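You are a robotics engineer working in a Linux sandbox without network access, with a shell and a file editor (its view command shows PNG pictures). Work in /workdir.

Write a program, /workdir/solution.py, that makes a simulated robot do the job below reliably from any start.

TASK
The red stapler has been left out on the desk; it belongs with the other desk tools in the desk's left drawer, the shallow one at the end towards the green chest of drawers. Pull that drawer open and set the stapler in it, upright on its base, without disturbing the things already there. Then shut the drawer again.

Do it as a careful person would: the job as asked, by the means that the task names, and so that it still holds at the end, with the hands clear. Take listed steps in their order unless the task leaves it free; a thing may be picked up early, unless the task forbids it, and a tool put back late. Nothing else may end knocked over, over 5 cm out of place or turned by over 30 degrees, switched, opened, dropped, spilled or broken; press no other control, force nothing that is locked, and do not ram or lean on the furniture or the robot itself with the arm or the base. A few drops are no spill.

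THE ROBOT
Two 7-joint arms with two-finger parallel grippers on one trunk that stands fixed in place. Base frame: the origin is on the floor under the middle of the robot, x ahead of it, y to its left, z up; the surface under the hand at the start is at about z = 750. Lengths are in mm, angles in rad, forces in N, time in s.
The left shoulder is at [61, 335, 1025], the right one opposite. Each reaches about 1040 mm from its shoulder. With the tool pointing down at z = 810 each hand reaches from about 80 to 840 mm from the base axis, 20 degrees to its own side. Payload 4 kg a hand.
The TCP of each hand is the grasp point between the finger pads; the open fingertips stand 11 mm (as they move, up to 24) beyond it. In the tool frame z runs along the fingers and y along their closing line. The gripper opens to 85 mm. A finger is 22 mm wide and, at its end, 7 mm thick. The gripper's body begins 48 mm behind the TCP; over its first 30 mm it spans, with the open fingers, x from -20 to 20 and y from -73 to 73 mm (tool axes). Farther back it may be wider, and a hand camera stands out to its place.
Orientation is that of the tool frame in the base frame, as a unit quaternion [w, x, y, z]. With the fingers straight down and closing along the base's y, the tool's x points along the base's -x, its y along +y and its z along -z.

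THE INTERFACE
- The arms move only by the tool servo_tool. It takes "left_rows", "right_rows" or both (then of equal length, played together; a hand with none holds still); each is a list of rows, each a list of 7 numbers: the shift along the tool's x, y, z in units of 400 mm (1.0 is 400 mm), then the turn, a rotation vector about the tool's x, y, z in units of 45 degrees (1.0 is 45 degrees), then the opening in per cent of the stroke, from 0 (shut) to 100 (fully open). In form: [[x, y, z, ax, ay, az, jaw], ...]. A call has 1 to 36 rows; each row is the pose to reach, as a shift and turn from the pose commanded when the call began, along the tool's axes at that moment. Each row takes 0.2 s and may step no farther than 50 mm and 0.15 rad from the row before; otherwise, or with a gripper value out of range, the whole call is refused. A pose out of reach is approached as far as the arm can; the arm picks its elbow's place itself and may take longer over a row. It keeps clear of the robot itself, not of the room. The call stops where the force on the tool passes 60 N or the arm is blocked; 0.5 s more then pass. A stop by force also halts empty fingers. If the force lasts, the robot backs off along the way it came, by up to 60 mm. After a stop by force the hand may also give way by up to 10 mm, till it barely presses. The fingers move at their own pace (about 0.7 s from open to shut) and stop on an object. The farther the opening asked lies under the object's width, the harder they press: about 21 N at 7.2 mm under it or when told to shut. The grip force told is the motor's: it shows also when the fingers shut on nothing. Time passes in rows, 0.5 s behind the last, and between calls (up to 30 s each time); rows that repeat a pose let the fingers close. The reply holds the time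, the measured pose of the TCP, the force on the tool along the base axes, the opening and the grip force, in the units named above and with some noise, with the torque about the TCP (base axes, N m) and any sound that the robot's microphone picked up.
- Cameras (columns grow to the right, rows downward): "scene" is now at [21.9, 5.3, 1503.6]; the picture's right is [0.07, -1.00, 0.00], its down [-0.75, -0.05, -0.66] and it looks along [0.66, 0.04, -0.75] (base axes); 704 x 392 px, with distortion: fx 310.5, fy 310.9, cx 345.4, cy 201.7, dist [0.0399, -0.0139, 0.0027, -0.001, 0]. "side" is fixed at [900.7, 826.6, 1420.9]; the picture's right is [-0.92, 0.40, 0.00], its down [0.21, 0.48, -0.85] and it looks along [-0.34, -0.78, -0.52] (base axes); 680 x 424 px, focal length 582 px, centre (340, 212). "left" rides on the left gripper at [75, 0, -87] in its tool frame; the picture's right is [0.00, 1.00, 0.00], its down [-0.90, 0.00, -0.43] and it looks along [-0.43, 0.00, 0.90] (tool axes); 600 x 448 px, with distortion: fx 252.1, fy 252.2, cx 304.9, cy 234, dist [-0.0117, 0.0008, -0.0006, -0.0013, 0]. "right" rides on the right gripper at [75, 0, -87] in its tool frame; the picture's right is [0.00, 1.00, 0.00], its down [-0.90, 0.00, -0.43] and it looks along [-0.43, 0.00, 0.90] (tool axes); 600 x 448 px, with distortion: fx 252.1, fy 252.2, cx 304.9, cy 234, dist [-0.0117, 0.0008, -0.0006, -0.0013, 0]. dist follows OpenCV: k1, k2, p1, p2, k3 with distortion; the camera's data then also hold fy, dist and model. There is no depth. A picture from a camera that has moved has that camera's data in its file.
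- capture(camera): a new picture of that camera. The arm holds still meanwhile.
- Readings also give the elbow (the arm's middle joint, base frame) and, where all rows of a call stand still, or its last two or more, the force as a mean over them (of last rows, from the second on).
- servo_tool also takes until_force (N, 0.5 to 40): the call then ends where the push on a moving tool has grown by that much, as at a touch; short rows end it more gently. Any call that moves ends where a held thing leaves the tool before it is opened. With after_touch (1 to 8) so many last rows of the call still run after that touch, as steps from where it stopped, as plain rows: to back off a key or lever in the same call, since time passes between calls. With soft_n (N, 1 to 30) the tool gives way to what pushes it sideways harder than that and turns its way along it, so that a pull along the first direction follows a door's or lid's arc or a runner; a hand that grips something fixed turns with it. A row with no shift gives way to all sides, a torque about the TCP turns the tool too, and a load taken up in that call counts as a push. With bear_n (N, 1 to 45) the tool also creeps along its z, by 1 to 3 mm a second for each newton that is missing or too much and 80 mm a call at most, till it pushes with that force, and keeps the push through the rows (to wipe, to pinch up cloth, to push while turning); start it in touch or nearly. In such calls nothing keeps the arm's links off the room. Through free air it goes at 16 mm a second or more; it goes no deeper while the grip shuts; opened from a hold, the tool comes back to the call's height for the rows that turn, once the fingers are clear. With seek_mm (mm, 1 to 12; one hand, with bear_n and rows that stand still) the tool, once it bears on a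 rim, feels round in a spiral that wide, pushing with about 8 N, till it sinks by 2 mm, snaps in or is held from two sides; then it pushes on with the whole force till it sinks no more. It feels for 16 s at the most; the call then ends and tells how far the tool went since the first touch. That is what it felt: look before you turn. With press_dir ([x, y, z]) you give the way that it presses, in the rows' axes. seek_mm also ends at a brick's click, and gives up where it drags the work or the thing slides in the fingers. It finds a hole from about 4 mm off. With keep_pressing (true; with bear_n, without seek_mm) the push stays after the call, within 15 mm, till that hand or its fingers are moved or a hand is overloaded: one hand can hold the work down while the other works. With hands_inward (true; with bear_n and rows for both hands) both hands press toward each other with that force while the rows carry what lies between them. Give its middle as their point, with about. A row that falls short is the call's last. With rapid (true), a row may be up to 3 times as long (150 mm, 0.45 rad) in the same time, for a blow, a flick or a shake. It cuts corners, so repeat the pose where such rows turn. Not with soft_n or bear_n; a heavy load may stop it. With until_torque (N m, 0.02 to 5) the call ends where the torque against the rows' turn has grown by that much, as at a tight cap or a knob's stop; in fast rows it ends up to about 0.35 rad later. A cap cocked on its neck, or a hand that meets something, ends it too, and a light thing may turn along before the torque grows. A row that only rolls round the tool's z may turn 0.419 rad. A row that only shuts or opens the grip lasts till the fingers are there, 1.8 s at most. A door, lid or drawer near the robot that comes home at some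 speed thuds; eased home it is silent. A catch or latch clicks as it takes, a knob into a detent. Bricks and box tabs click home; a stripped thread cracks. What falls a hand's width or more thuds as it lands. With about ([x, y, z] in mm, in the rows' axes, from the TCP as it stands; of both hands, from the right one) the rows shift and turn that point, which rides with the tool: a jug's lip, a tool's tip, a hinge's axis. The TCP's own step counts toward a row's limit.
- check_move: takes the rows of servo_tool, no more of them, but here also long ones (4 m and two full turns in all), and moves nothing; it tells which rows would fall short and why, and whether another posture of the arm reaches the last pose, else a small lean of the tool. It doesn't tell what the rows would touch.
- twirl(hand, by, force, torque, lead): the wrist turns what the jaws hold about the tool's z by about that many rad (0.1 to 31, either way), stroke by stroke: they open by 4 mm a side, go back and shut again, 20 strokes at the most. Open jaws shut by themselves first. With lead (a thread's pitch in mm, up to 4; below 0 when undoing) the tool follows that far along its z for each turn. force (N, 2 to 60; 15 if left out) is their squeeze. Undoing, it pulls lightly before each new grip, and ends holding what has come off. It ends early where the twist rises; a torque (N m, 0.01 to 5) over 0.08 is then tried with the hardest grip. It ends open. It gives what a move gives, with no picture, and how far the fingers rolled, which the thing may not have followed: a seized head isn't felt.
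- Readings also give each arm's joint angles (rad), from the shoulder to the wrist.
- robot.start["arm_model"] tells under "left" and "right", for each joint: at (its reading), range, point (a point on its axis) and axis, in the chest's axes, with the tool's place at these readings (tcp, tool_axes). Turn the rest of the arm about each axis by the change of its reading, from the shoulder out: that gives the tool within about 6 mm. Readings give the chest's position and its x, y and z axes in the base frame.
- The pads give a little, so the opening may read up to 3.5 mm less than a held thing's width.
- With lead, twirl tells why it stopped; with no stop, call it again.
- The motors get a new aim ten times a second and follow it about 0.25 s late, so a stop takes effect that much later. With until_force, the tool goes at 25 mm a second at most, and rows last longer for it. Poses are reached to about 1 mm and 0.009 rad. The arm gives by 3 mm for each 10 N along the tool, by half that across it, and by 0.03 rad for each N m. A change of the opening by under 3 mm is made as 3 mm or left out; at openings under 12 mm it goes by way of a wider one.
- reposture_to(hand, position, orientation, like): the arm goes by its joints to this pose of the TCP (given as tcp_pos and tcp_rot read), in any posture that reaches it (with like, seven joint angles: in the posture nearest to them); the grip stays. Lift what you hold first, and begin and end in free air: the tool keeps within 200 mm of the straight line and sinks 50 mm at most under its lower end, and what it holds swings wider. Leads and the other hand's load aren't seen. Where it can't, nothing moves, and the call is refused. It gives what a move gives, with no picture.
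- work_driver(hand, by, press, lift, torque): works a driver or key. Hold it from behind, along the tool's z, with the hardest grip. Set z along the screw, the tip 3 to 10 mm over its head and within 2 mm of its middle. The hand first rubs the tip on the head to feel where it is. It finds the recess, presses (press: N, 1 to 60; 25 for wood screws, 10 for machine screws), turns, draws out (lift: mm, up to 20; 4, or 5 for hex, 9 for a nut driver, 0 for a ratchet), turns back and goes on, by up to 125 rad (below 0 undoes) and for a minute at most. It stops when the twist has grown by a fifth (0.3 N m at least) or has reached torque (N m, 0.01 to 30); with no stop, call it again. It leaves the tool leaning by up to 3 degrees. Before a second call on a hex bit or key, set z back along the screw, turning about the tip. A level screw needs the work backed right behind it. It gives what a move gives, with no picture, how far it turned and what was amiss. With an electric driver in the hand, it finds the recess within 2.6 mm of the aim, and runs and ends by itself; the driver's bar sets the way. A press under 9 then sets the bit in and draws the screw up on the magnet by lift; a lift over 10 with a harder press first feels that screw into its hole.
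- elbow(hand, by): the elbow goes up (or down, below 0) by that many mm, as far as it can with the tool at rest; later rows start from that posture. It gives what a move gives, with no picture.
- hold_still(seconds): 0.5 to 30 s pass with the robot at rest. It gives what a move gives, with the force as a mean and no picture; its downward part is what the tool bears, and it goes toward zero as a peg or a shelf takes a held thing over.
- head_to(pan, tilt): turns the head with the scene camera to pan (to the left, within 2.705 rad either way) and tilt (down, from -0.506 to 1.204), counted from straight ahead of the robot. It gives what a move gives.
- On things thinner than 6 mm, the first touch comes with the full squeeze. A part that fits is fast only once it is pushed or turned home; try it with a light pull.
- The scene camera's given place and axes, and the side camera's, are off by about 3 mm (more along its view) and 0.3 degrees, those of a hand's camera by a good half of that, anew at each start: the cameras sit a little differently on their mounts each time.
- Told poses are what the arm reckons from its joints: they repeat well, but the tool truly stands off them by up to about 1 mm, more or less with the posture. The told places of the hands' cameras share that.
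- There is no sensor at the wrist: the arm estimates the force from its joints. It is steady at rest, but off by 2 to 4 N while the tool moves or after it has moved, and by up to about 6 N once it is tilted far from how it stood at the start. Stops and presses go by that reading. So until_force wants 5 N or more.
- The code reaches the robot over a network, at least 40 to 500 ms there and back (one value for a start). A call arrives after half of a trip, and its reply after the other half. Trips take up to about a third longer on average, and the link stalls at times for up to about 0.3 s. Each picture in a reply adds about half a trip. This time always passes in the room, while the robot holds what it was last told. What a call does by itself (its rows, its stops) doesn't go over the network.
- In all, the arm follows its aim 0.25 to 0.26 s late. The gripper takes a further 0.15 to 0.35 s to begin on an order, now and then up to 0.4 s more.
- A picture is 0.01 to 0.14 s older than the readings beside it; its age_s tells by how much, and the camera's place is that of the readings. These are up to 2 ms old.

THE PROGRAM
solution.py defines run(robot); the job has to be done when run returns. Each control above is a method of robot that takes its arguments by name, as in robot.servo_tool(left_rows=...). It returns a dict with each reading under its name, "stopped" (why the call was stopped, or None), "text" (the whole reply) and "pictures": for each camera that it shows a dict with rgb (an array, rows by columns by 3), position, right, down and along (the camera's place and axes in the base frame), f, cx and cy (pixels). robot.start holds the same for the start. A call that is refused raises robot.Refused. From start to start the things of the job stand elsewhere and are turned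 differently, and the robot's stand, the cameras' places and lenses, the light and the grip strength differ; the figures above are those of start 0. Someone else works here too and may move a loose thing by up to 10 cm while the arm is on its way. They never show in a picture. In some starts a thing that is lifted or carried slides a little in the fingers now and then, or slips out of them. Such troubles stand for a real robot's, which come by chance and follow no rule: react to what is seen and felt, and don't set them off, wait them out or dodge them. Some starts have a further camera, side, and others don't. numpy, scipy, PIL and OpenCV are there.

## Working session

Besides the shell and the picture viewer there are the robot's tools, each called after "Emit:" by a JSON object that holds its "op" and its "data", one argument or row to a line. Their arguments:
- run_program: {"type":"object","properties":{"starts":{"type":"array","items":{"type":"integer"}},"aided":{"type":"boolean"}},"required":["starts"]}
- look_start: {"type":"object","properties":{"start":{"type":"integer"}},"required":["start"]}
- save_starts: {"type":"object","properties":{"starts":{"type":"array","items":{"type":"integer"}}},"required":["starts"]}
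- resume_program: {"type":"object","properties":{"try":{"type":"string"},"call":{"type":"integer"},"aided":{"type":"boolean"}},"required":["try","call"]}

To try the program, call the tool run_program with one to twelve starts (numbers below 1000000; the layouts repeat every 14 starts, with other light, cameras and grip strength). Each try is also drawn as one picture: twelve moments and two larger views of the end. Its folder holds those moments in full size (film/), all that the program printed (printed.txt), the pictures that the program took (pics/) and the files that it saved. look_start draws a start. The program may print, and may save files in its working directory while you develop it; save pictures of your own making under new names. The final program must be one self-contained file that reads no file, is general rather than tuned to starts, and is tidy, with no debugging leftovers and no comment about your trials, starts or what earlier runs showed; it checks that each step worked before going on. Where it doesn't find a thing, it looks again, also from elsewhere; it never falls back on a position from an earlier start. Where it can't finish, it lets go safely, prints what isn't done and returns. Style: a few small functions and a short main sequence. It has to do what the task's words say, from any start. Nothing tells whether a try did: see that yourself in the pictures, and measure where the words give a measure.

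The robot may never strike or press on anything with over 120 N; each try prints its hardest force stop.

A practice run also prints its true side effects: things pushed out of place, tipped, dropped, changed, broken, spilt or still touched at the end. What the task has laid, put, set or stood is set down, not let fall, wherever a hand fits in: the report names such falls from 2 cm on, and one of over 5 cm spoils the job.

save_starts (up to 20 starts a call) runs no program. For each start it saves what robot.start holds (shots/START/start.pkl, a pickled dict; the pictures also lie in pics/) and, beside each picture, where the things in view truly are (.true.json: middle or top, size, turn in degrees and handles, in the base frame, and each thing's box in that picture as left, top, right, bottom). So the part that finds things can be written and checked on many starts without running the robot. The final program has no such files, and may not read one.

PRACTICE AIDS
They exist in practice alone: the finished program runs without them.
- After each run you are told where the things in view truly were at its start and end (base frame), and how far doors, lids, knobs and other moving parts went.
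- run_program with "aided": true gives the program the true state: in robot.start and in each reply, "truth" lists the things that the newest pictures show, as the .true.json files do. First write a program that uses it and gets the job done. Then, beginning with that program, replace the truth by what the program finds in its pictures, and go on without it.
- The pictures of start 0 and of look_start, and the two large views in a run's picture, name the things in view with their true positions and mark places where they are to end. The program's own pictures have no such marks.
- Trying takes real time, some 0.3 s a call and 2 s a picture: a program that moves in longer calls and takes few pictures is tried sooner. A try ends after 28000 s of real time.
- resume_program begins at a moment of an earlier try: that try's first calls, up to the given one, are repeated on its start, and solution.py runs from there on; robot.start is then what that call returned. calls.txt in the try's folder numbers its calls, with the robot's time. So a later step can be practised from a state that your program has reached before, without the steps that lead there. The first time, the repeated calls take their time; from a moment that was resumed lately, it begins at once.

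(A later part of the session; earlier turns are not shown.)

```bash
cd /workdir/runs; for s in 2 10; do echo == $s; sed -n '/^spots/,/^opening/p' 007_start$s/log.txt | sed 's/ q \[[^]]*\]//' | cut -c1-330 | head -24; done; echo == 6;  sed -n '/^spots/,/^opening/p' 007_start6/log.txt | sed 's/ q \[[^]]*\]//' | cut -c1-200 | head -26; for s in 0 1 2 4 5 6 7 8 9 10 11 12; do echo $s $(grep -E '^(desk|spots|grasp|opening)' 007_start$s/log.txt) $(grep -m1 intersect 007_start$s/log.txt | cut -d']' -f1); done
```

```text
== 2
spots [[12.0, [-151.449, -263.0]], [24.0, [-73.449, -147.0]]]
left [ 399.6  470.2 1050.3] w 59.7 F [0.0, -1.4, -1.2] t 70.2 None []
right [ 764.6 -117.3 1009.9] w 85.0 F [-0.7, -0.6, 0.1] t 76.4 None []
right [ 784.4 -195.8 1007.1] w 85.0 F [-0.9, 0.4, 0.5] t 78.8 None []
intersect [ 807.8 -145.8  793. ] [0.154, 0.154] [[138.674, 35.607], [141.66, 34.411]]
cover [array([ 807.8, -145.8,  793. ]), array([-0.7,  0.7,  0. ]), 141.665, 34.412] 132.391
grasp right [array([ 0.7, -0.7, -0. ]), 0, 15]
right [ 793.9 -159.1  856.3] w 75.3 F [-0.9, 1.0, 0.1] t 82.4 None []
still [array([-1.8,  0.2,  0. ]), 0.999, 150.361, 35.72]
right [ 807.5 -145.5  790.2] w 75.3 F [0.1, 0.8, -0.6] t 86.1 None []
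still [array([ 3.6, -1.9,  0. ]), 0.999, 139.364, 40.343]
right [ 807.5 -145.6  790.6] w 36.7 F [-0.1, 0.6, -0.2] t 88.8 None []
right [ 807.9 -145.9  814.4] w 36.3 F [-0.9, 1.3, -1.9] t 90.3 None []
still [array([ 3.3, -3.2,  0. ]), 0.999, 138.423, 39.487]
right [ 718.1 -207.7  816.9] w 36.7 F [-0.2, -0.8, -1.3] t 94.3 None []
right [ 622.1 -112.7  812.9] w 36.7 F [-0.3, 0.1, -1.7] t 96.4 None []
right [ 620.5 -105.2  700.3] w 36.7 F [-2.7, 1.4, -2.6] t 98.7 stopped in row 8 (right hand): the force on the tool passed its limit at 60 N (the readings are from after the stop); the commanded pose is now the measured one []
right [ 619.4 -102.2  700.9] w 55.8 F [-3.4, 4.1, -1.6] t 100.2 None []
right [ 620.6 -106.4  859.8] w 56.2 F [-1.0, 0.2, -0.3] t 101.9 None []
right [ 752.  -115.5 1007.8] w 56.2 F [-1.2, 0.2, 0.5] t 103.8 None []
right [ 772.7 -198.3 1007. ] w 56.2 F [-1.3, 1.4, 0.4] t 105.4 None []
right [ 399.3 -470.2 1050.1] w 56.2 F [0.1, -0.2, -0.2] t 108.9 None []
right [570.  -78.9 862.1] w 56.2 F [-0.5, 0.3, -1.2] t 114.7 None []
right [ 603.  -152.9  863.5] w 56.2 F [-0.4, 0.3, 0.1] t 117.0 None []
== 10
spots [[48.0, [-131.385, -241.0]], [34.0, [-79.385, -215.0]]]
left [ 400.1  469.1 1050.3] w 60.0 F [0.1, 0.0, -0.5] t 67.7 None []
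right [ 728.3  -22.6 1006.4] w 85.1 F [1.3, 0.4, 1.1] t 73.7 None []
right [ 760.1 -100.  1006.7] w 85.1 F [-0.4, 0.3, 0.1] t 74.9 None []
intersect [796.4 -40.7 791.7] [0.062, 0.062] [[141.071, 36.975], [141.757, 35.95]]
cover [array([796.4, -40.7, 791.7]), array([0.8, 0.6, 0. ]), 142.317, 36.092] 36.09
grasp right [array([0.8, 0.6, 0. ]), 18, 0]
right [779.4 -54.7 856.3] w 75.2 F [-0.6, -0.7, 2.4] t 76.9 None []
still [array([-0.5, -0.9,  0. ]), 1.0, 142.343, 36.728]
right [796.6 -40.1 790.3] w 75.2 F [-1.5, 0.3, -1.3] t 80.5 None []
still None
right [796.3 -39.4 790.5] w 34.8 F [-1.1, 0.7, -0.4] t 83.1 None []
right [796.7 -41.2 813.2] w 33.6 F [0.1, 0.7, -2.0] t 84.5 None []
still None
right [ 646.1 -197.9  816. ] w 33.2 F [-0.5, 0.5, 0.5] t 87.5 None []
right [511.1 -64.8 814.4] w 32.9 F [-0.2, -0.1, -3.2] t 90.1 None []
right [513.7 -65.5 673.6] w 32.9 F [2.7, -5.0, 3.3] t 92.3 None []
right [511.6 -65.1 650.3] w 32.9 F [-0.4, -1.0, 5.6] t 95.2 stopped in row 11 (right hand): the force on the tool changed by as much as was asked; the commanded pose now lies on the row's line, as far along as the tool got ['heard: thud']
right [511.5 -65.  650.1] w 56.0 F [-0.5, -0.3, 1.6] t 97.3 None []
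right [500.  -54.2 695.3] w 56.0 F [0.8, -0.9, 1.6] t 98.3 None []
right [500.4 -54.1 695. ] w 56.0 F [1.0, -0.4, 1.7] t 99.2 None []
right [499.9 -54.2 860.9] w 56.0 F [-0.9, 0.8, -0.2] t 100.8 None []
right [449.8 -52.4 864.1] w 56.0 F [0.2, 0.9, 1.1] t 103.8 None []
right [ 492.1 -123.4  862.8] w 56.0 F [-1.5, 1.2, 1.7] t 105.0 None []
== 6
spots [[48.0, [-131.987, -243.0]], [35.575, [-81.987, -217.0]]]
left [ 399.8  470.2 1049.7] w 59.5 F [1.7, 0.0, -0.2] t 70.9 None []
right [ 681.5 -383.  1009. ] w 85.1 F [1.1, 2.1, -0.5] t 74.6 None []
right [ 669.4 -464.5 1007. ] w 85.1 F [0.0, 1.8, 0.0] t 75.8 None []
intersect [ 723.  -421.5  788.9] [0.455, 0.455] [[140.397, 35.34], [137.388, 35.744]]
cover [array([ 723. , -421.5,  788.9]), array([0.8, 0.6, 0. ]), 139.143, 36.201] 37.602
grasp right [array([0.8, 0.6, 0. ]), 0, 0]
right [ 723.1 -421.9  860.4] w 75.2 F [1.2, 1.5, 0.6] t 78.1 None []
still [array([-4.6, -4.8,  0. ]), 1.0, 155.168, 36.671]
right [ 723.1 -421.7  789.6] w 75.2 F [0.3, 0.6, 1.1] t 81.6 None []
still [array([-68.6,  -4.5,   0. ]), 0.999, 89.615, 36.203]
right [ 722.9 -421.7  789.3] w 0.0 F [0.0, 0.7, 1.0] t 83.4 None []
right [ 722.9 -421.7  789.2] w 75.2 F [0.2, 0.4, 0.7] t 85.1 None []
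right [ 722.8 -421.   860.3] w 75.2 F [0.2, 0.9, -0.2] t 86.3 None []
right [ 723.  -421.1  860.4] w 56.3 F [0.1, 0.7, 0.3] t 87.8 None []
right [ 723.  -421.1  860.4] w 56.3 F [0.3, 1.0, 0.2] t 88.6 None []
right [ 681.5 -373.8 1003. ] w 56.3 F [0.6, 1.1, 0.2] t 90.5 None []
right [ 671.9 -458.  1002.7] w 56.3 F [-0.5, 0.7, 0.5] t 91.8 None []
intersect [ 623.9 -442.9  716.1] [16.31, 16.31] [[75.312, 34.247], [142.966, 36.996]]
right [ 400.1 -469.9 1050.3] w 56.3 F [1.1, 0.9, -0.3] t 93.8 None []
right [ 590.9 -407.8 1006.4] w 56.3 F [1.6, 1.3, 0.0] t 96.9 None []
right [ 572.9 -489.1 1007.1] w 56.3 F [0.0, 0.6, 0.0] t 98.1 None []
intersect [ 629.  -450.4  792.6] [0.055, 0.055] [[140.214, 35.207], [137.361, 35.471]]
cover [array([ 629. , -450.4,  792.6]), array([0.7, 0.7, 0. ]), 137.523, 35.513] 43.081
grasp right [array([0.7, 0.7, 0. ]), 0, 0]
right [ 630.2 -451.5  859.4] w 75.2 F [1.0, 0.7, 1.6] t 100.7 None []
0 desk [747.3 -10.9 655. ] -44.925 spots [[22.0, [-115.086, -211.0]], [25.575, [-71.086, -151.0]]] grasp right [array([0.8, 0.6, 0. ]), 6, 0] opening 0.424 intersect [738. -21.8 657.1
1 desk [801.2 -95.2 655. ] -45.074 spots [[22.0, [-119.813, -205.0]], [24.0, [-75.813, -147.0]]] grasp right [array([0.8, 0.5, 0. ]), 9, 0] opening 1.737 intersect [811.8 -95.5 652.8
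2 desk [794.9 -40.3 655. ] -44.652 spots [[12.0, [-151.449, -263.0]], [24.0, [-73.449, -147.0]]] grasp right [array([ 0.7, -0.7, -0. ]), 0, 15] opening 0.12 intersect [777.9 -60. 653.2
4 desk [800.1 -24.2 655. ] -45.138 spots [[10.0, [-152.233, -265.0]], [24.0, [-74.233, -149.0]]] grasp right [array([1. , 0.1, 0. ]), 48, 0] grasp left [array([ 1. , -0.1, -0. ]), 51, -6] grasp right [array([ 1. , -0.1, -0. ]), 0, 0] opening -0.15 intersect [811.3 -19.7 657.1
5 desk [818.9 -75. 655. ] -44.458 spots [[46.0, [-128.507, -245.0]], [36.0, [-80.507, -217.0]]] grasp right [array([1. , 0.3, 0. ]), 0, 0] opening 0.014 intersect [811.2 -94. 653.5
6 desk [768.3 -61.9 655. ] -45.053 spots [[48.0, [-131.987, -243.0]], [35.575, [-81.987, -217.0]]] grasp right [array([0.8, 0.6, 0. ]), 0, 0] grasp right [array([0.7, 0.7, 0. ]), 0, 0] opening -1.185 intersect [776.9 -56.8 653.
7 desk [816. -76.8 655. ] -44.755 spots [[22.0, [-117.968, -209.0]], [26.0, [-73.968, -149.0]]] grasp right [array([0.7, 0.7, 0. ]), 3, 0] opening -0.981 intersect [811.2 -90.9 657.8
8 desk [805.4 -98.3 655. ] -45.004 spots [[44.0, [-129.257, -247.0]], [36.0, [-81.257, -217.0]]] grasp right [array([0.4, 0.9, 0. ]), 0, -15] grasp right [array([1. , 0.2, 0. ]), 0, 0] grasp right [array([ 0.8, -0.5, -0. ]), 0, 0] opening 1.249 intersect [812. -92. 652.6
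9 desk [820.5 -82.3 655. ] -44.825 spots [[48.0, [-131.438, -243.0]], [33.575, [-81.438, -215.0]]] grasp right [array([0.7, 0.7, 0. ]), 0, 0] opening -0.98 intersect [811.9 -93.9 657.1
10 desk [766.7 13.2 655. ] -44.844 spots [[48.0, [-131.385, -241.0]], [34.0, [-79.385, -215.0]]] grasp right [array([0.8, 0.6, 0. ]), 18, 0] opening -0.693 intersect [774.3 14.4 656.
11 desk [821.7 -86.4 655. ] -45.004 spots [[44.363, [-129.693, -245.0]], [36.0, [-81.693, -213.0]]] grasp right [array([ 0.3, -0.9, -0. ]), 0, 3] opening 1.245 intersect [811.5 -96.1 653.1
12 desk [736.1 169.2 655. ] -0.063 spots [[44.363, [-128.735, -245.0]], [36.0, [-80.735, -217.0]]] grasp right [array([ 1. , -0.2, -0. ]), 15, 0] opening -1.698 intersect [742.1 156.5 652.9
```

```bash
cd /workdir && cat dev/sol.py && cat mk.sh && cat dev/dbg.py
```

```text
"""Open the desk's left drawer, stand the red stapler in it and shut the drawer again."""
from collections import namedtuple
from itertools import product

import cv2
import numpy as np
from scipy.ndimage import median_filter
from scipy.spatial.transform import Rotation

UP = np.array([0.0, 0.0, 1.0])

# Sizes of the desk, the stapler and the robot, in mm.
DESK_Z, KNOB_Z, DRAWER_FLOOR_Z = 750, 655, 607
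EDGE_TO_KNOB, CORNER_TO_KNOB, KNOB_SIZE = 10, 430, 35
KNOB_TO_INSIDE, DRAWER_HALF_WIDTH, PULL = 58, 325, 310
COVER_LENGTH, COVER_WIDTH, COVER_HEIGHT, GRIP_HEIGHT = 140, 34, 43, 40
HAND_LENGTH, WRIST_REACH, STROKE = 310, 715, 85
CAMERA_PLACE, CAMERA_TILT = np.array([75.0, 0.0, -87.0]), 25.5

Blob = namedtuple("Blob", "centre axis length width")
Grasp = namedtuple("Grasp", "arm axis pitch roll")


class Unfinished(Exception):
    """A step of the job could not be done."""


# ---------------------------------------------------------------- geometry

def unit(v):
    return v / np.linalg.norm(v)


def level(v):
    return unit(v * [1, 1, 0])


def turned(v, degrees):
    return Rotation.from_euler("z", degrees, degrees=True).apply(v)


def hand_axes(heading, pitch=0.0, roll=0.0):
    """Tool axes: fingers down, camera towards heading, then rolled and pitched up that way."""
    down = np.column_stack([heading, np.cross(heading, UP), -UP])
    return down @ Rotation.from_euler("XY", [roll, pitch], degrees=True).as_matrix()


class Desk:
    """Frame with its origin on the floor under the knob of the shut drawer."""

    def __init__(self, knob, inward):
        self.knob, self.inward, self.left = knob, inward, np.cross(UP, inward)

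    def point(self, depth, left, z):
        return (self.knob * [1, 1, 0] + np.multiply.outer(depth, self.inward)
                + np.multiply.outer(left, self.left) + UP * z)

    def depth_left(self, point):
        return (point - self.knob) @ self.inward, (point - self.knob) @ self.left


# ---------------------------------------------------------------- the arms

class Arm:
    def __init__(self, robot, side):
        model = robot.start["arm_model"][side]
        self.robot, self.side, self.jaw = robot, side, STROKE
        self.shoulder = np.add(robot.start["chest position"], model["point"][1])
        self.swivel_sign = np.sign(model["axis"][0][2])
        self.read(robot.start)

    def read(self, reply):
        """Note the hand's state; return why the call stopped early, or None."""
        self.pos = np.array(reply[self.side + "_tcp_pos"])
        self.axes = Rotation.from_quat(np.roll(reply[self.side + "_tcp_rot"], -1)).as_matrix()
        self.width = reply[self.side + "_grip_width"]
        log(self.side, self.pos, 'w', self.width, 'F', reply[self.side + "_force"], 'q', reply[self.side + "_joint angles"], 't', reply['t'], reply['stopped'], [l for l in reply['text'].split('\n') if 'sound' in l or 'heard' in l])  #DBG
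        return reply["stopped"]

    def reaches(self, pos, axes):
        return np.linalg.norm(pos - HAND_LENGTH * axes[:, 2] - self.shoulder) <= WRIST_REACH

    def servo(self, steps, **options):
        rows = [[*map(float, step), 100 * self.jaw / STROKE] for step in steps]
        return self.read(self.robot.servo_tool(**{self.side + "_rows": rows}, **options))

    def move(self, pos, axes=None, step=35, **options):
        """Go in a straight line, step mm a row; return why it stopped early, or None."""
        axes = self.axes if axes is None else axes
        while True:
            shift = self.axes.T @ (pos - self.pos)
            turn = Rotation.from_matrix(self.axes.T @ axes).as_rotvec()
            count = int(max(np.linalg.norm(shift) / step, np.linalg.norm(turn) / 0.12)) + 1
            whole, before = np.r_[shift / 400, turn / (np.pi / 4)], self.pos
            stopped = self.servo([whole * (i + 1) / count for i in range(min(count, 36))], **options)
            if stopped or count <= 36 or np.linalg.norm(self.pos - before) < step:
                return stopped

    def go(self, pos, axes=None):
        """A move through free air, which has to arrive."""
        if self.move(pos, axes) or np.linalg.norm(self.pos - pos) > 15:
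            raise Unfinished(f"the {self.side} hand could not go where it had to")

    def swing(self, pos, axes):
        """Go by the joints into a posture with the elbow up and the wrist untwisted."""
        wrist = unit(pos - HAND_LENGTH * axes[:, 2] - self.shoulder)
        lift, elbow = np.arccos(wrist[2]) - 0.6, 1.6
        like = [self.swivel_sign * np.arctan2(wrist[1], wrist[0]), lift, 0, elbow, 0,
                np.arccos(np.clip(axes[2, 2], -1, 1)) - lift - elbow, 0]
        quat = np.roll(Rotation.from_matrix(axes).as_quat(), 1)
        if self.read(self.robot.reposture_to(hand=self.side, position=pos.tolist(), orientation=quat.tolist(),
                                             like=[float(q) for q in like])):
            raise Unfinished(f"the {self.side} arm was stopped on its way")

    def park(self):
        """Stand high at the robot's side, out of the head camera's view."""
        pos = np.array([400.0, np.sign(self.shoulder[1]) * 470, DESK_Z + 300])
        if np.linalg.norm(self.pos - pos) > 5:
            self.swing(pos, hand_axes(np.array([1.0, 0.0, 0.0])))

    def set_jaw(self, mm):
        self.jaw = mm
        self.servo([np.zeros(6)] * 2)

    def holds(self, width):
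        return abs(self.width - width) < 6

    def picture(self):
        return self.robot.capture(camera=self.side)["pictures"][self.side]

    def look_down(self, point, distance, heading=None):
        """Picture a point from as steeply above as the arm reaches, clear of the fingers."""
        heading = level(point - self.shoulder) if heading is None else heading
        for pitch in range(18, 70, 4):
            axes = hand_axes(heading, pitch)
            sight = hand_axes(heading, pitch - CAMERA_TILT + 8)[:, 2]
            pos = point - distance * sight - axes @ CAMERA_PLACE
            if self.reaches(pos, axes):
                self.go(pos, axes)
                return self.picture()
        raise Unfinished(f"the {self.side} hand cannot get near enough to look")


# ---------------------------------------------------------------- pictures

def lens(pic):
    matrix = np.array([[pic["f"], 0, pic["cx"]], [0, pic.get("fy", pic["f"]), pic["cy"]], [0, 0, 1]])
    return matrix, np.array(pic.get("dist", np.zeros(5))), np.array([pic["right"], pic["down"], pic["along"]])


def colours(pic):
    """Per pixel, in logarithms: brightness, red over green, green over blue."""
    r, g, b = cv2.split(np.log(cv2.GaussianBlur(pic["rgb"].astype(np.float32), (0, 0), 0.7) + 12))
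    return np.dstack([g, r - g, g - b])


def sample(pic, points):
    """The colours at a grid of points in the room; NaN where they are out of view."""
    matrix, dist, axes = lens(pic)
    local = (points.reshape(-1, 3) - pic["position"]) @ axes.T
    pixels = cv2.projectPoints(local, np.zeros(3), np.zeros(3), matrix, dist)[0].astype(np.float32)
    pixels[local[:, 2] < 0.5 * np.linalg.norm(local, axis=1)] = -9
    return cv2.remap(colours(pic), pixels.reshape(*points.shape[:2], 2), None, cv2.INTER_LINEAR,
                     borderValue=(np.nan,) * 3)


def blobs(pic, mask, origin, u, v):
    """The patches of a mask, as rectangles in the plane through origin along u and v."""
    matrix, dist, axes = lens(pic)
    mask = cv2.morphologyEx(mask.astype(np.uint8), cv2.MORPH_OPEN, np.ones((3, 3), np.uint8))
    normal, eye, found = np.cross(u, v), np.array(pic["position"]), []
    for outline in cv2.findContours(mask, cv2.RETR_LIST, cv2.CHAIN_APPROX_SIMPLE)[0]:
        flat = cv2.undistortPoints(outline.astype(np.float64), matrix, dist)[:, 0]
        rays = np.c_[flat, np.ones(len(flat))] @ axes
        along = (origin - eye) @ normal / (rays @ normal)
        if along.min() > 0:
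            points = (eye + rays * along[:, None] - origin) @ np.c_[u, v]
            (a, b), size, angle = cv2.minAreaRect(points.astype(np.float32))
            angle = np.radians(angle + 90 * (size[1] > size[0]))
            found.append(Blob(origin + a * u + b * v, np.cos(angle) * u + np.sin(angle) * v, max(size), min(size)))
    return found


def red_blobs(pic, z):
    colour = colours(pic)
    return blobs(pic, colour[..., 1] - colour[..., 2] > 0.42, UP * z, *np.eye(3)[:2])


def nearest(found, point):
    return min(found, key=lambda blob: np.linalg.norm(blob.centre - point), default=None)


def intersect(pics, found):
    """Where the lines of sight to a blob cross; None if it is missing or they pass each other."""
    if any(blob is None for blob in found):
        return None
    eyes = [np.array(pic["position"]) for pic in pics]
    rays = [unit(blob.centre - eye) for blob, eye in zip(found, eyes)]
    across = [np.eye(3) - np.outer(ray, ray) for ray in rays]
    point = np.linalg.solve(sum(across), sum(m @ eye for m, eye in zip(across, eyes)))
    log('intersect', point, [np.linalg.norm(m @ (point - eye)) for m, eye in zip(across, eyes)], [(b.length, b.width) for b in found])  #DBG
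    return point if all(np.linalg.norm(m @ (point - eye)) < 4 for m, eye in zip(across, eyes)) else None


def head_picture(robot, pan, tilt):
    robot.head_to(pan=pan, tilt=tilt)
    return robot.capture(camera="scene")["pictures"]["scene"]


# ---------------------------------------------------------------- finding things

def desk_top_points(pic):
    """Points at desk height that show its wood, which is brighter and yellower than the floor's."""
    x, y = np.meshgrid(np.arange(-300, 1400, 8.0), np.arange(-1300, 1300, 8.0))
    grid = np.dstack([x, y, np.full_like(x, DESK_Z)])
    bright, red, yellow = np.moveaxis(sample(pic, grid), -1, 0)
    hue, warmth = red - yellow, red + yellow
    wood = (bright > 4.5) & (warmth > 0.35) & (red > 0.1) & (hue < 0.03)
    if wood.sum() < 500:
        return np.empty((0, 3))
    yellowest = wood & (hue < np.percentile(hue[wood], 30))
    return grid[wood & (hue < np.median(hue[yellowest]) + 0.1) & (warmth > np.median(warmth[yellowest]) - 0.2)]


def fit_edge(pics, edge, lefts):
    """Make the line of the desk's edge exact by the step in brightness across it."""
    depths, points = np.arange(-30, 31, 1.0), []
    for pic in pics:
        bright = sample(pic, edge.point(*np.meshgrid(depths, lefts), DESK_Z))[..., 0]
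        rise = bright[:, 4:] - bright[:, :-4]
        seen = rise.max(axis=1) > 0.1
        points += list(np.c_[lefts[seen], depths[rise[seen].argmax(axis=1) + 2]])
    dx, dy, x, y = cv2.fitLine(np.float32(points), cv2.DIST_WELSCH, 0, 0.01, 0.001)[:, 0]
    return Desk(edge.point(y, x, DESK_Z), unit(edge.inward - dy / dx * edge.left))


def desk_in(pics):
    """The desk's frame, roughly, from its front edge and left corner; None if not seen."""
    top, edges = np.vstack([desk_top_points(pic) for pic in pics]), []
    for inward in (turned([1, 0, 0], degrees) for degrees in range(-100, 101)):
        counts = np.histogram(top @ inward, bins=125, range=(100, 1100))[0]
        steps = np.convolve(counts, [1] * 4 + [-1] * 4, "valid")
        edges.append((steps.max(), Desk((132 + 8 * steps.argmax()) * inward, inward)))
    edge = max(edges, key=lambda edge: edge[0])[1]
    depth, left = edge.depth_left(top)
    counts, lefts = np.histogram(left[(depth > 15) & (depth < 95)], bins=np.arange(-1400, 1401, 10))
    lefts = lefts[:-1][counts > 8]
    if len(lefts) < 70:
        return None
    edge = fit_edge(pics, edge, lefts)
    corner = edge.point(0, (lefts[-1] * edge.left - edge.knob) @ edge.left, DESK_Z)
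    return Desk(corner + EDGE_TO_KNOB * edge.inward - CORNER_TO_KNOB * edge.left + (KNOB_Z - DESK_Z) * UP, edge.inward)


def find_desk(robot):
    for pans, tilt in (((0.5, -0.5), 0.8), ((1.0, 0.0, -1.0), 0.7)):
        desk = desk_in([head_picture(robot, pan, tilt) for pan in pans])
        if desk:
            return desk
    raise Unfinished("the desk was not found")


def centre_on_rim(pic, blob):
    """Shift a knob's patch, which a highlight may have cut into, to the middle of its outline."""
    sight = unit(blob.centre - pic["position"])
    u = level(np.cross(UP, sight))
    a, b = np.meshgrid(*[np.arange(-30, 30.1, 0.5)] * 2)
    grid = blob.centre + a[..., None] * u + b[..., None] * np.cross(sight, u)
    colour = cv2.GaussianBlur(np.nan_to_num(sample(pic, grid)), (0, 0), 1)
    edges = np.linalg.norm(np.gradient(colour, axis=(0, 1)), axis=(0, 3)) ** 0.5
    rim = np.exp(-(np.hypot(a, b) - KNOB_SIZE / 2 + 0.5) ** 2)[20:-20, 20:-20]
    fit = cv2.matchTemplate(np.float32(edges), np.float32(rim), cv2.TM_CCORR)
    return blob._replace(centre=grid[40:-40, 40:-40].reshape(-1, 3)[fit.argmax()])


def knob_in(pic, desk, guess):
    """The round patch, warmer than the grey front, that lies nearest to guess."""
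    strip = guess + np.arange(-150, 150, 5)[:, None, None] * desk.left + np.arange(-20, 20, 5)[:, None] * UP
    front = np.nanmedian(sample(pic, strip)[..., 1:].sum(axis=2))
    found = blobs(pic, colours(pic)[..., 1:].sum(axis=2) > front + 0.2, guess, desk.left, UP)
    blob = nearest([blob for blob in found if 0.5 < blob.width / KNOB_SIZE and blob.length / KNOB_SIZE < 1.5
                    and abs(blob.centre[2] - KNOB_Z) < 25 and np.linalg.norm(blob.centre - guess) < 250], guess)
    return blob and centre_on_rim(pic, blob)


def measure_knob(arm, desk, guess):
    """Locate the knob from two places in front of it; None if it is not seen."""
    pics = []
    for aside in (-55, 55):
        arm.go(guess - 90 * desk.inward + aside * desk.left - 20 * UP, hand_axes(desk.inward, 80))
        pics.append(arm.picture())
    return intersect(pics, [knob_in(pic, desk, guess) for pic in pics])


def find_knob(arm, desk):
    """The desk's frame, made exact by the hand's camera."""
    arm.swing(desk.point(-200, 0, KNOB_Z + 60), hand_axes(desk.inward, 75))
    for aside in (0, -90, 90):
        arm.go(desk.point(-200, aside, KNOB_Z + 60), hand_axes(desk.inward, 75))
        seen = knob_in(arm.picture(), desk, desk.knob)
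        knob = measure_knob(arm, desk, seen.centre) if seen else None
        if knob is not None and np.linalg.norm(knob - seen.centre) < 30:
            return Desk(knob, desk.inward)
    raise Unfinished("the left drawer's knob was not found")


def stapler_guesses(robot, desk, opening):
    """Red patches of about the stapler's size on the desk or in the drawer, best first."""
    for pan, tilt in ((-0.1, 0.85), (-0.7, 0.85), (0.5, 0.85)):
        pic, found = head_picture(robot, pan, tilt), []
        for z, depths in ((DESK_Z, (-20, 450)), (DRAWER_FLOOR_Z, (-opening, 60))):
            for blob in red_blobs(pic, z + COVER_HEIGHT):
                depth, left = desk.depth_left(blob.centre)
                if (depths[0] < depth < depths[1] and abs(left) < 700
                        and 80 < blob.length < 190 and 14 < blob.width < 70):
                    found.append(blob)
        yield from sorted(found, key=lambda blob: abs(blob.length - COVER_LENGTH))


def measure_stapler(arm, guess):
    """Locate the red cover from two places above it; None if it is not seen."""
    aside = 45 * np.cross(UP, level(guess - arm.shoulder))
    pics = [arm.look_down(guess + aside, 320), arm.look_down(guess - aside, 320)]

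    def covers(z):
        return [nearest([blob for blob in red_blobs(pic, z) if 70 < blob.length < 230 and 12 < blob.width < 70],
                        guess) for pic in pics]

    centre = intersect(pics, covers(guess[2]))
    cover = None if centre is None else covers(centre[2])[1]
    if cover and abs(cover.length - COVER_LENGTH) < 20:
        return cover._replace(centre=centre)
    return None


def find_stapler(robot, arms, desk, opening):
    for arm in arms:
        arm.park()
    for guess in stapler_guesses(robot, desk, opening):
        arm = min(arms, key=lambda arm: np.linalg.norm(guess.centre - arm.shoulder))
        cover = measure_stapler(arm, guess.centre)
        if cover:
            return cover
        arm.park()
    raise Unfinished("the stapler was not found")


def free_floor(pic, desk, opening):
    """Map of the open drawer's floor, 2 mm a cell: the distance to the nearest thing or wall."""
    depths = np.arange(KNOB_TO_INSIDE - opening, -EDGE_TO_KNOB, 2.0)
    lefts = np.arange(-DRAWER_HALF_WIDTH, DRAWER_HALF_WIDTH, 2.0)
    grid = desk.point(*np.meshgrid(depths, lefts, indexing="ij"), DRAWER_FLOOR_Z + 4)
    colour = np.nan_to_num(sample(pic, grid))
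    wood = np.median(colour[colour[..., 0] > np.median(colour[..., 0])], axis=0)
    tint = cv2.GaussianBlur(colour, (0, 0), 0.8)[..., 1:]
    around = median_filter(tint, (15, 15, 1))
    taken = ((np.linalg.norm(tint - around, axis=2) > 0.07) | (np.linalg.norm(tint - wood[1:], axis=2) > 0.22)
             | (colour[..., 0] < wood[0] - 1))
    taken = cv2.morphologyEx(taken.astype(np.uint8), cv2.MORPH_OPEN, np.ones((2, 2), np.uint8))
    return grid, 2 * cv2.distanceTransform(np.pad(1 - taken, 1), cv2.DIST_L2, 5)[1:-1, 1:-1]


def find_spot(arm, desk, opening):
    """The place and direction in the drawer with the most room for the stapler and the hand."""
    for distance in (450, 380):
        pic = arm.look_down(desk.point(170 - opening, 0, DRAWER_FLOOR_Z), distance, desk.inward)
        grid, room = free_floor(pic, desk, opening)
        spots = []
        for degrees in (0, 90):
            body, fingers, hand = (np.ones(size[::-1] if degrees else size, np.uint8)
                                   for size in ((75, 19), (11, 37), (101, 61)))
            margin = np.minimum(cv2.erode(room, body, borderValue=0), cv2.erode(room, fingers, borderValue=0))
            margin *= cv2.erode(np.ones_like(room), hand, borderValue=0)
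            best = np.unravel_index(margin.argmax(), margin.shape)
            spots.append((margin[best], grid[best] * [1, 1, 0] + UP * DRAWER_FLOOR_Z, turned(desk.inward, degrees)))
        margin, place, axis = max(spots, key=lambda spot: spot[0])
        log('spots', [(s[0], desk.depth_left(s[1])) for s in spots])  #DBG
        if margin > 8:
            return place, axis
    raise Unfinished("no free place was seen in the drawer")


# ---------------------------------------------------------------- the drawer

def knob_pose(desk, opening, back=0):
    """The hand on the knob: nearly level under the desk's edge, steeper as the drawer comes out."""
    axes = hand_axes(desk.inward, np.interp(opening, [60, PULL], [80, 45]))
    return desk.knob - (opening + back) * desk.inward - 7 * axes[:, 2], axes


def opening_at(arm, desk):
    return -desk.depth_left(arm.pos + 7 * arm.axes[:, 2])[0]


def take_knob(arm, desk, opening):
    arm.jaw = 60
    arm.go(*knob_pose(desk, opening, back=25))
    arm.move(*knob_pose(desk, opening), step=6, until_force=10)
    arm.set_jaw(0)
    return arm.holds(KNOB_SIZE)


def release_knob(arm, desk):
    arm.set_jaw(60)
    arm.go(arm.pos - 20 * desk.inward)


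def open_drawer(arm, desk):
    """Pull the drawer out and leave the hand above it; return how far it is open."""
    if not take_knob(arm, desk, 0):
        raise Unfinished("the knob could not be gripped")
    for opening in (60, PULL):
        arm.move(*knob_pose(desk, opening), step=10, until_force=30)
    opening, held = opening_at(arm, desk), arm.holds(KNOB_SIZE)
    release_knob(arm, desk)
    if not held or opening < PULL - 50:
        raise Unfinished("the drawer did not come open")
    arm.go(desk.point(-opening - 25, 0, DESK_Z + 70), hand_axes(desk.inward, 10))
    return opening


def shut_drawer(arm, desk, opening):
    arm.go(desk.point(-opening - 25, 0, DESK_Z + 70), hand_axes(desk.inward, 10))
    for _ in range(3):
        take_knob(arm, desk, opening)
        for goal in (60, 8):
            if opening > goal and arm.move(*knob_pose(desk, goal), step=10, until_force=25):
                break
        else:
            arm.move(*knob_pose(desk, -8), step=1.5, until_force=12)
        opening = max(opening_at(arm, desk), 0)
        release_knob(arm, desk)
        knob = measure_knob(arm, desk, desk.knob - opening * desk.inward)
        if knob is not None:
            opening = -desk.depth_left(knob)[0]
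            log('opening', opening)  #DBG
            if opening < 2.5:
                return
    raise Unfinished("the drawer could not be shut")


# ---------------------------------------------------------------- the stapler

def plan_grasp(arms, cover, grip, spot):
    """The most upright grip across the cover that an arm reaches."""
    leans = sorted(product(range(0, 52, 3), range(-30, 31, 3)), key=lambda lean: lean[0] + 2 * abs(lean[1]))
    arms = sorted(arms, key=lambda arm: np.linalg.norm(grip - arm.shoulder))
    for (pitch, roll), arm in product(leans, arms):
        axis = cover.axis * np.sign(cover.axis @ (grip - arm.shoulder))
        axes = hand_axes(axis, pitch, roll)
        if arm.reaches(grip + 25 * UP, axes) and arm.reaches(grip - 70 * axes[:, 2], axes):
            return Grasp(arm, axis, pitch, roll)
    raise Unfinished("the stapler is out of reach")


def still_there(arm, cover):
    seen = nearest([blob for blob in red_blobs(arm.picture(), cover.centre[2]) if blob.length > 70], cover.centre)
    log('still', seen and (seen.centre - cover.centre, seen.axis @ cover.axis, seen.length, seen.width))  #DBG
    return (seen is not None and np.linalg.norm(seen.centre - cover.centre) < 12
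            and abs(seen.axis @ cover.axis) > np.cos(np.radians(6)))


def pick_up(grasp, cover, grip):
    arm, axes = grasp.arm, hand_axes(*grasp[1:])
    above = grip - 70 * axes[:, 2]
    arm.jaw = 75
    arm.go(above, axes)
    if not still_there(arm, cover):
        return False
    if not arm.move(grip, axes, step=8, until_force=8):
        still_there(arm, cover)  #DBG
        arm.set_jaw(0)
        if arm.holds(COVER_WIDTH) and not arm.move(grip + 25 * UP, step=8) and arm.holds(COVER_WIDTH):
            still_there(arm, cover._replace(centre=cover.centre + 25 * UP))  #DBG
            return True
    arm.set_jaw(75)
    arm.go(above)
    return False


def carry(arm, path, axes):
    """Take the stapler along the path; False if it is lost on the way."""
    return all(not arm.move(point, axes, step=20) and arm.holds(COVER_WIDTH) for point in path)


def set_down(arm, place, axes):
    """Lower the stapler until its base touches, and let go."""
    arm.move(place + (GRIP_HEIGHT - 4) * UP, axes, step=3, until_force=6)
    arm.picture()  #DBG
    arm.set_jaw(56)
    arm.go(arm.pos - 50 * axes[:, 2])


def stow_stapler(robot, arms, desk, opening, spot, spot_axis):
    cover = find_stapler(robot, arms, desk, opening)
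    for _ in range(6):
        on_desk = cover.centre[2] > DESK_Z
        floor = DESK_Z if on_desk else DRAWER_FLOOR_Z
        log('cover', cover, np.degrees(np.arctan2(cover.axis[1], cover.axis[0])))  #DBG
        if abs(cover.centre[2] - floor - COVER_HEIGHT) > 12:
            raise Unfinished("the stapler does not stand on its base")
        if not on_desk:
            return
        grip = cover.centre * [1, 1, 0] + (floor + GRIP_HEIGHT) * UP
        grasp = plan_grasp(arms, cover, grip, spot)
        log('grasp', grasp.arm.side, grasp[1:])  #DBG
        arm, high = grasp.arm, DESK_Z + GRIP_HEIGHT + 25
        for other in arms:
            if other is not arm:
                other.park()
        guess = cover.centre
        if pick_up(grasp, cover, grip):
            if grasp.pitch > 18 or abs(grasp.roll) > 15:
                place = desk.point(80, np.clip(desk.depth_left(arm.shoulder)[1], -300, 100), DESK_Z)
                axes = hand_axes(grasp.axis, grasp.pitch, grasp.roll / 2)
                path = [place * [1, 1, 0] + high * UP]
            else:
                place = spot
                axes = hand_axes(spot_axis * np.sign(spot_axis @ (spot - arm.shoulder)), grasp.pitch, grasp.roll / 2)
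                path = [desk.point(60, desk.depth_left(spot)[1], high), spot * [1, 1, 0] + high * UP,
                        spot + (GRIP_HEIGHT + 25) * UP]
            if carry(arm, path, axes):
                set_down(arm, place, axes)
                guess = place + COVER_HEIGHT * UP
        arm.set_jaw(56)
        arm.go(arm.pos * [1, 1, 0] + max(arm.pos[2], DESK_Z + 110) * UP)
        cover = measure_stapler(arm, guess) or find_stapler(robot, arms, desk, opening)
    raise Unfinished("the stapler could not be set into the drawer")


# ---------------------------------------------------------------- the job

def run(robot):
    arms = [Arm(robot, side) for side in ("left", "right")]
    try:
        for arm in arms:
            arm.park()
        desk = find_desk(robot)
        log('desk', desk.knob, np.degrees(np.arctan2(desk.inward[1], desk.inward[0])))  #DBG
        puller = min(arms, key=lambda arm: np.linalg.norm(desk.point(-HAND_LENGTH, 0, KNOB_Z) - arm.shoulder))
        desk = find_knob(puller, desk)
        opening = open_drawer(puller, desk)
        spot, spot_axis = find_spot(puller, desk, opening)
        stow_stapler(robot, arms, desk, opening, spot, spot_axis)
        for arm in arms:
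            arm.park()
        shut_drawer(puller, desk, opening)
        print("The stapler stands in the drawer, and the drawer is shut.")
    except (Unfinished, robot.Refused) as trouble:
        print("Not done:", trouble)
#!/bin/sh
cd /workdir
if [ "$1" = final ]; then grep -v '#DBG' dev/sol.py > solution.py; else cat dev/sol.py dev/dbg.py > solution.py; fi


_LOG = open('log.txt', 'w')
np.set_printoptions(precision=1, suppress=True, linewidth=250, legacy='1.25')
def _r(x):
    if isinstance(x, (float, np.floating)): return round(float(x), 3)
    if isinstance(x, (list, tuple)): return [_r(y) for y in x]
    return x
def log(*a):
    print(*map(_r, a), file=_LOG, flush=True)
```

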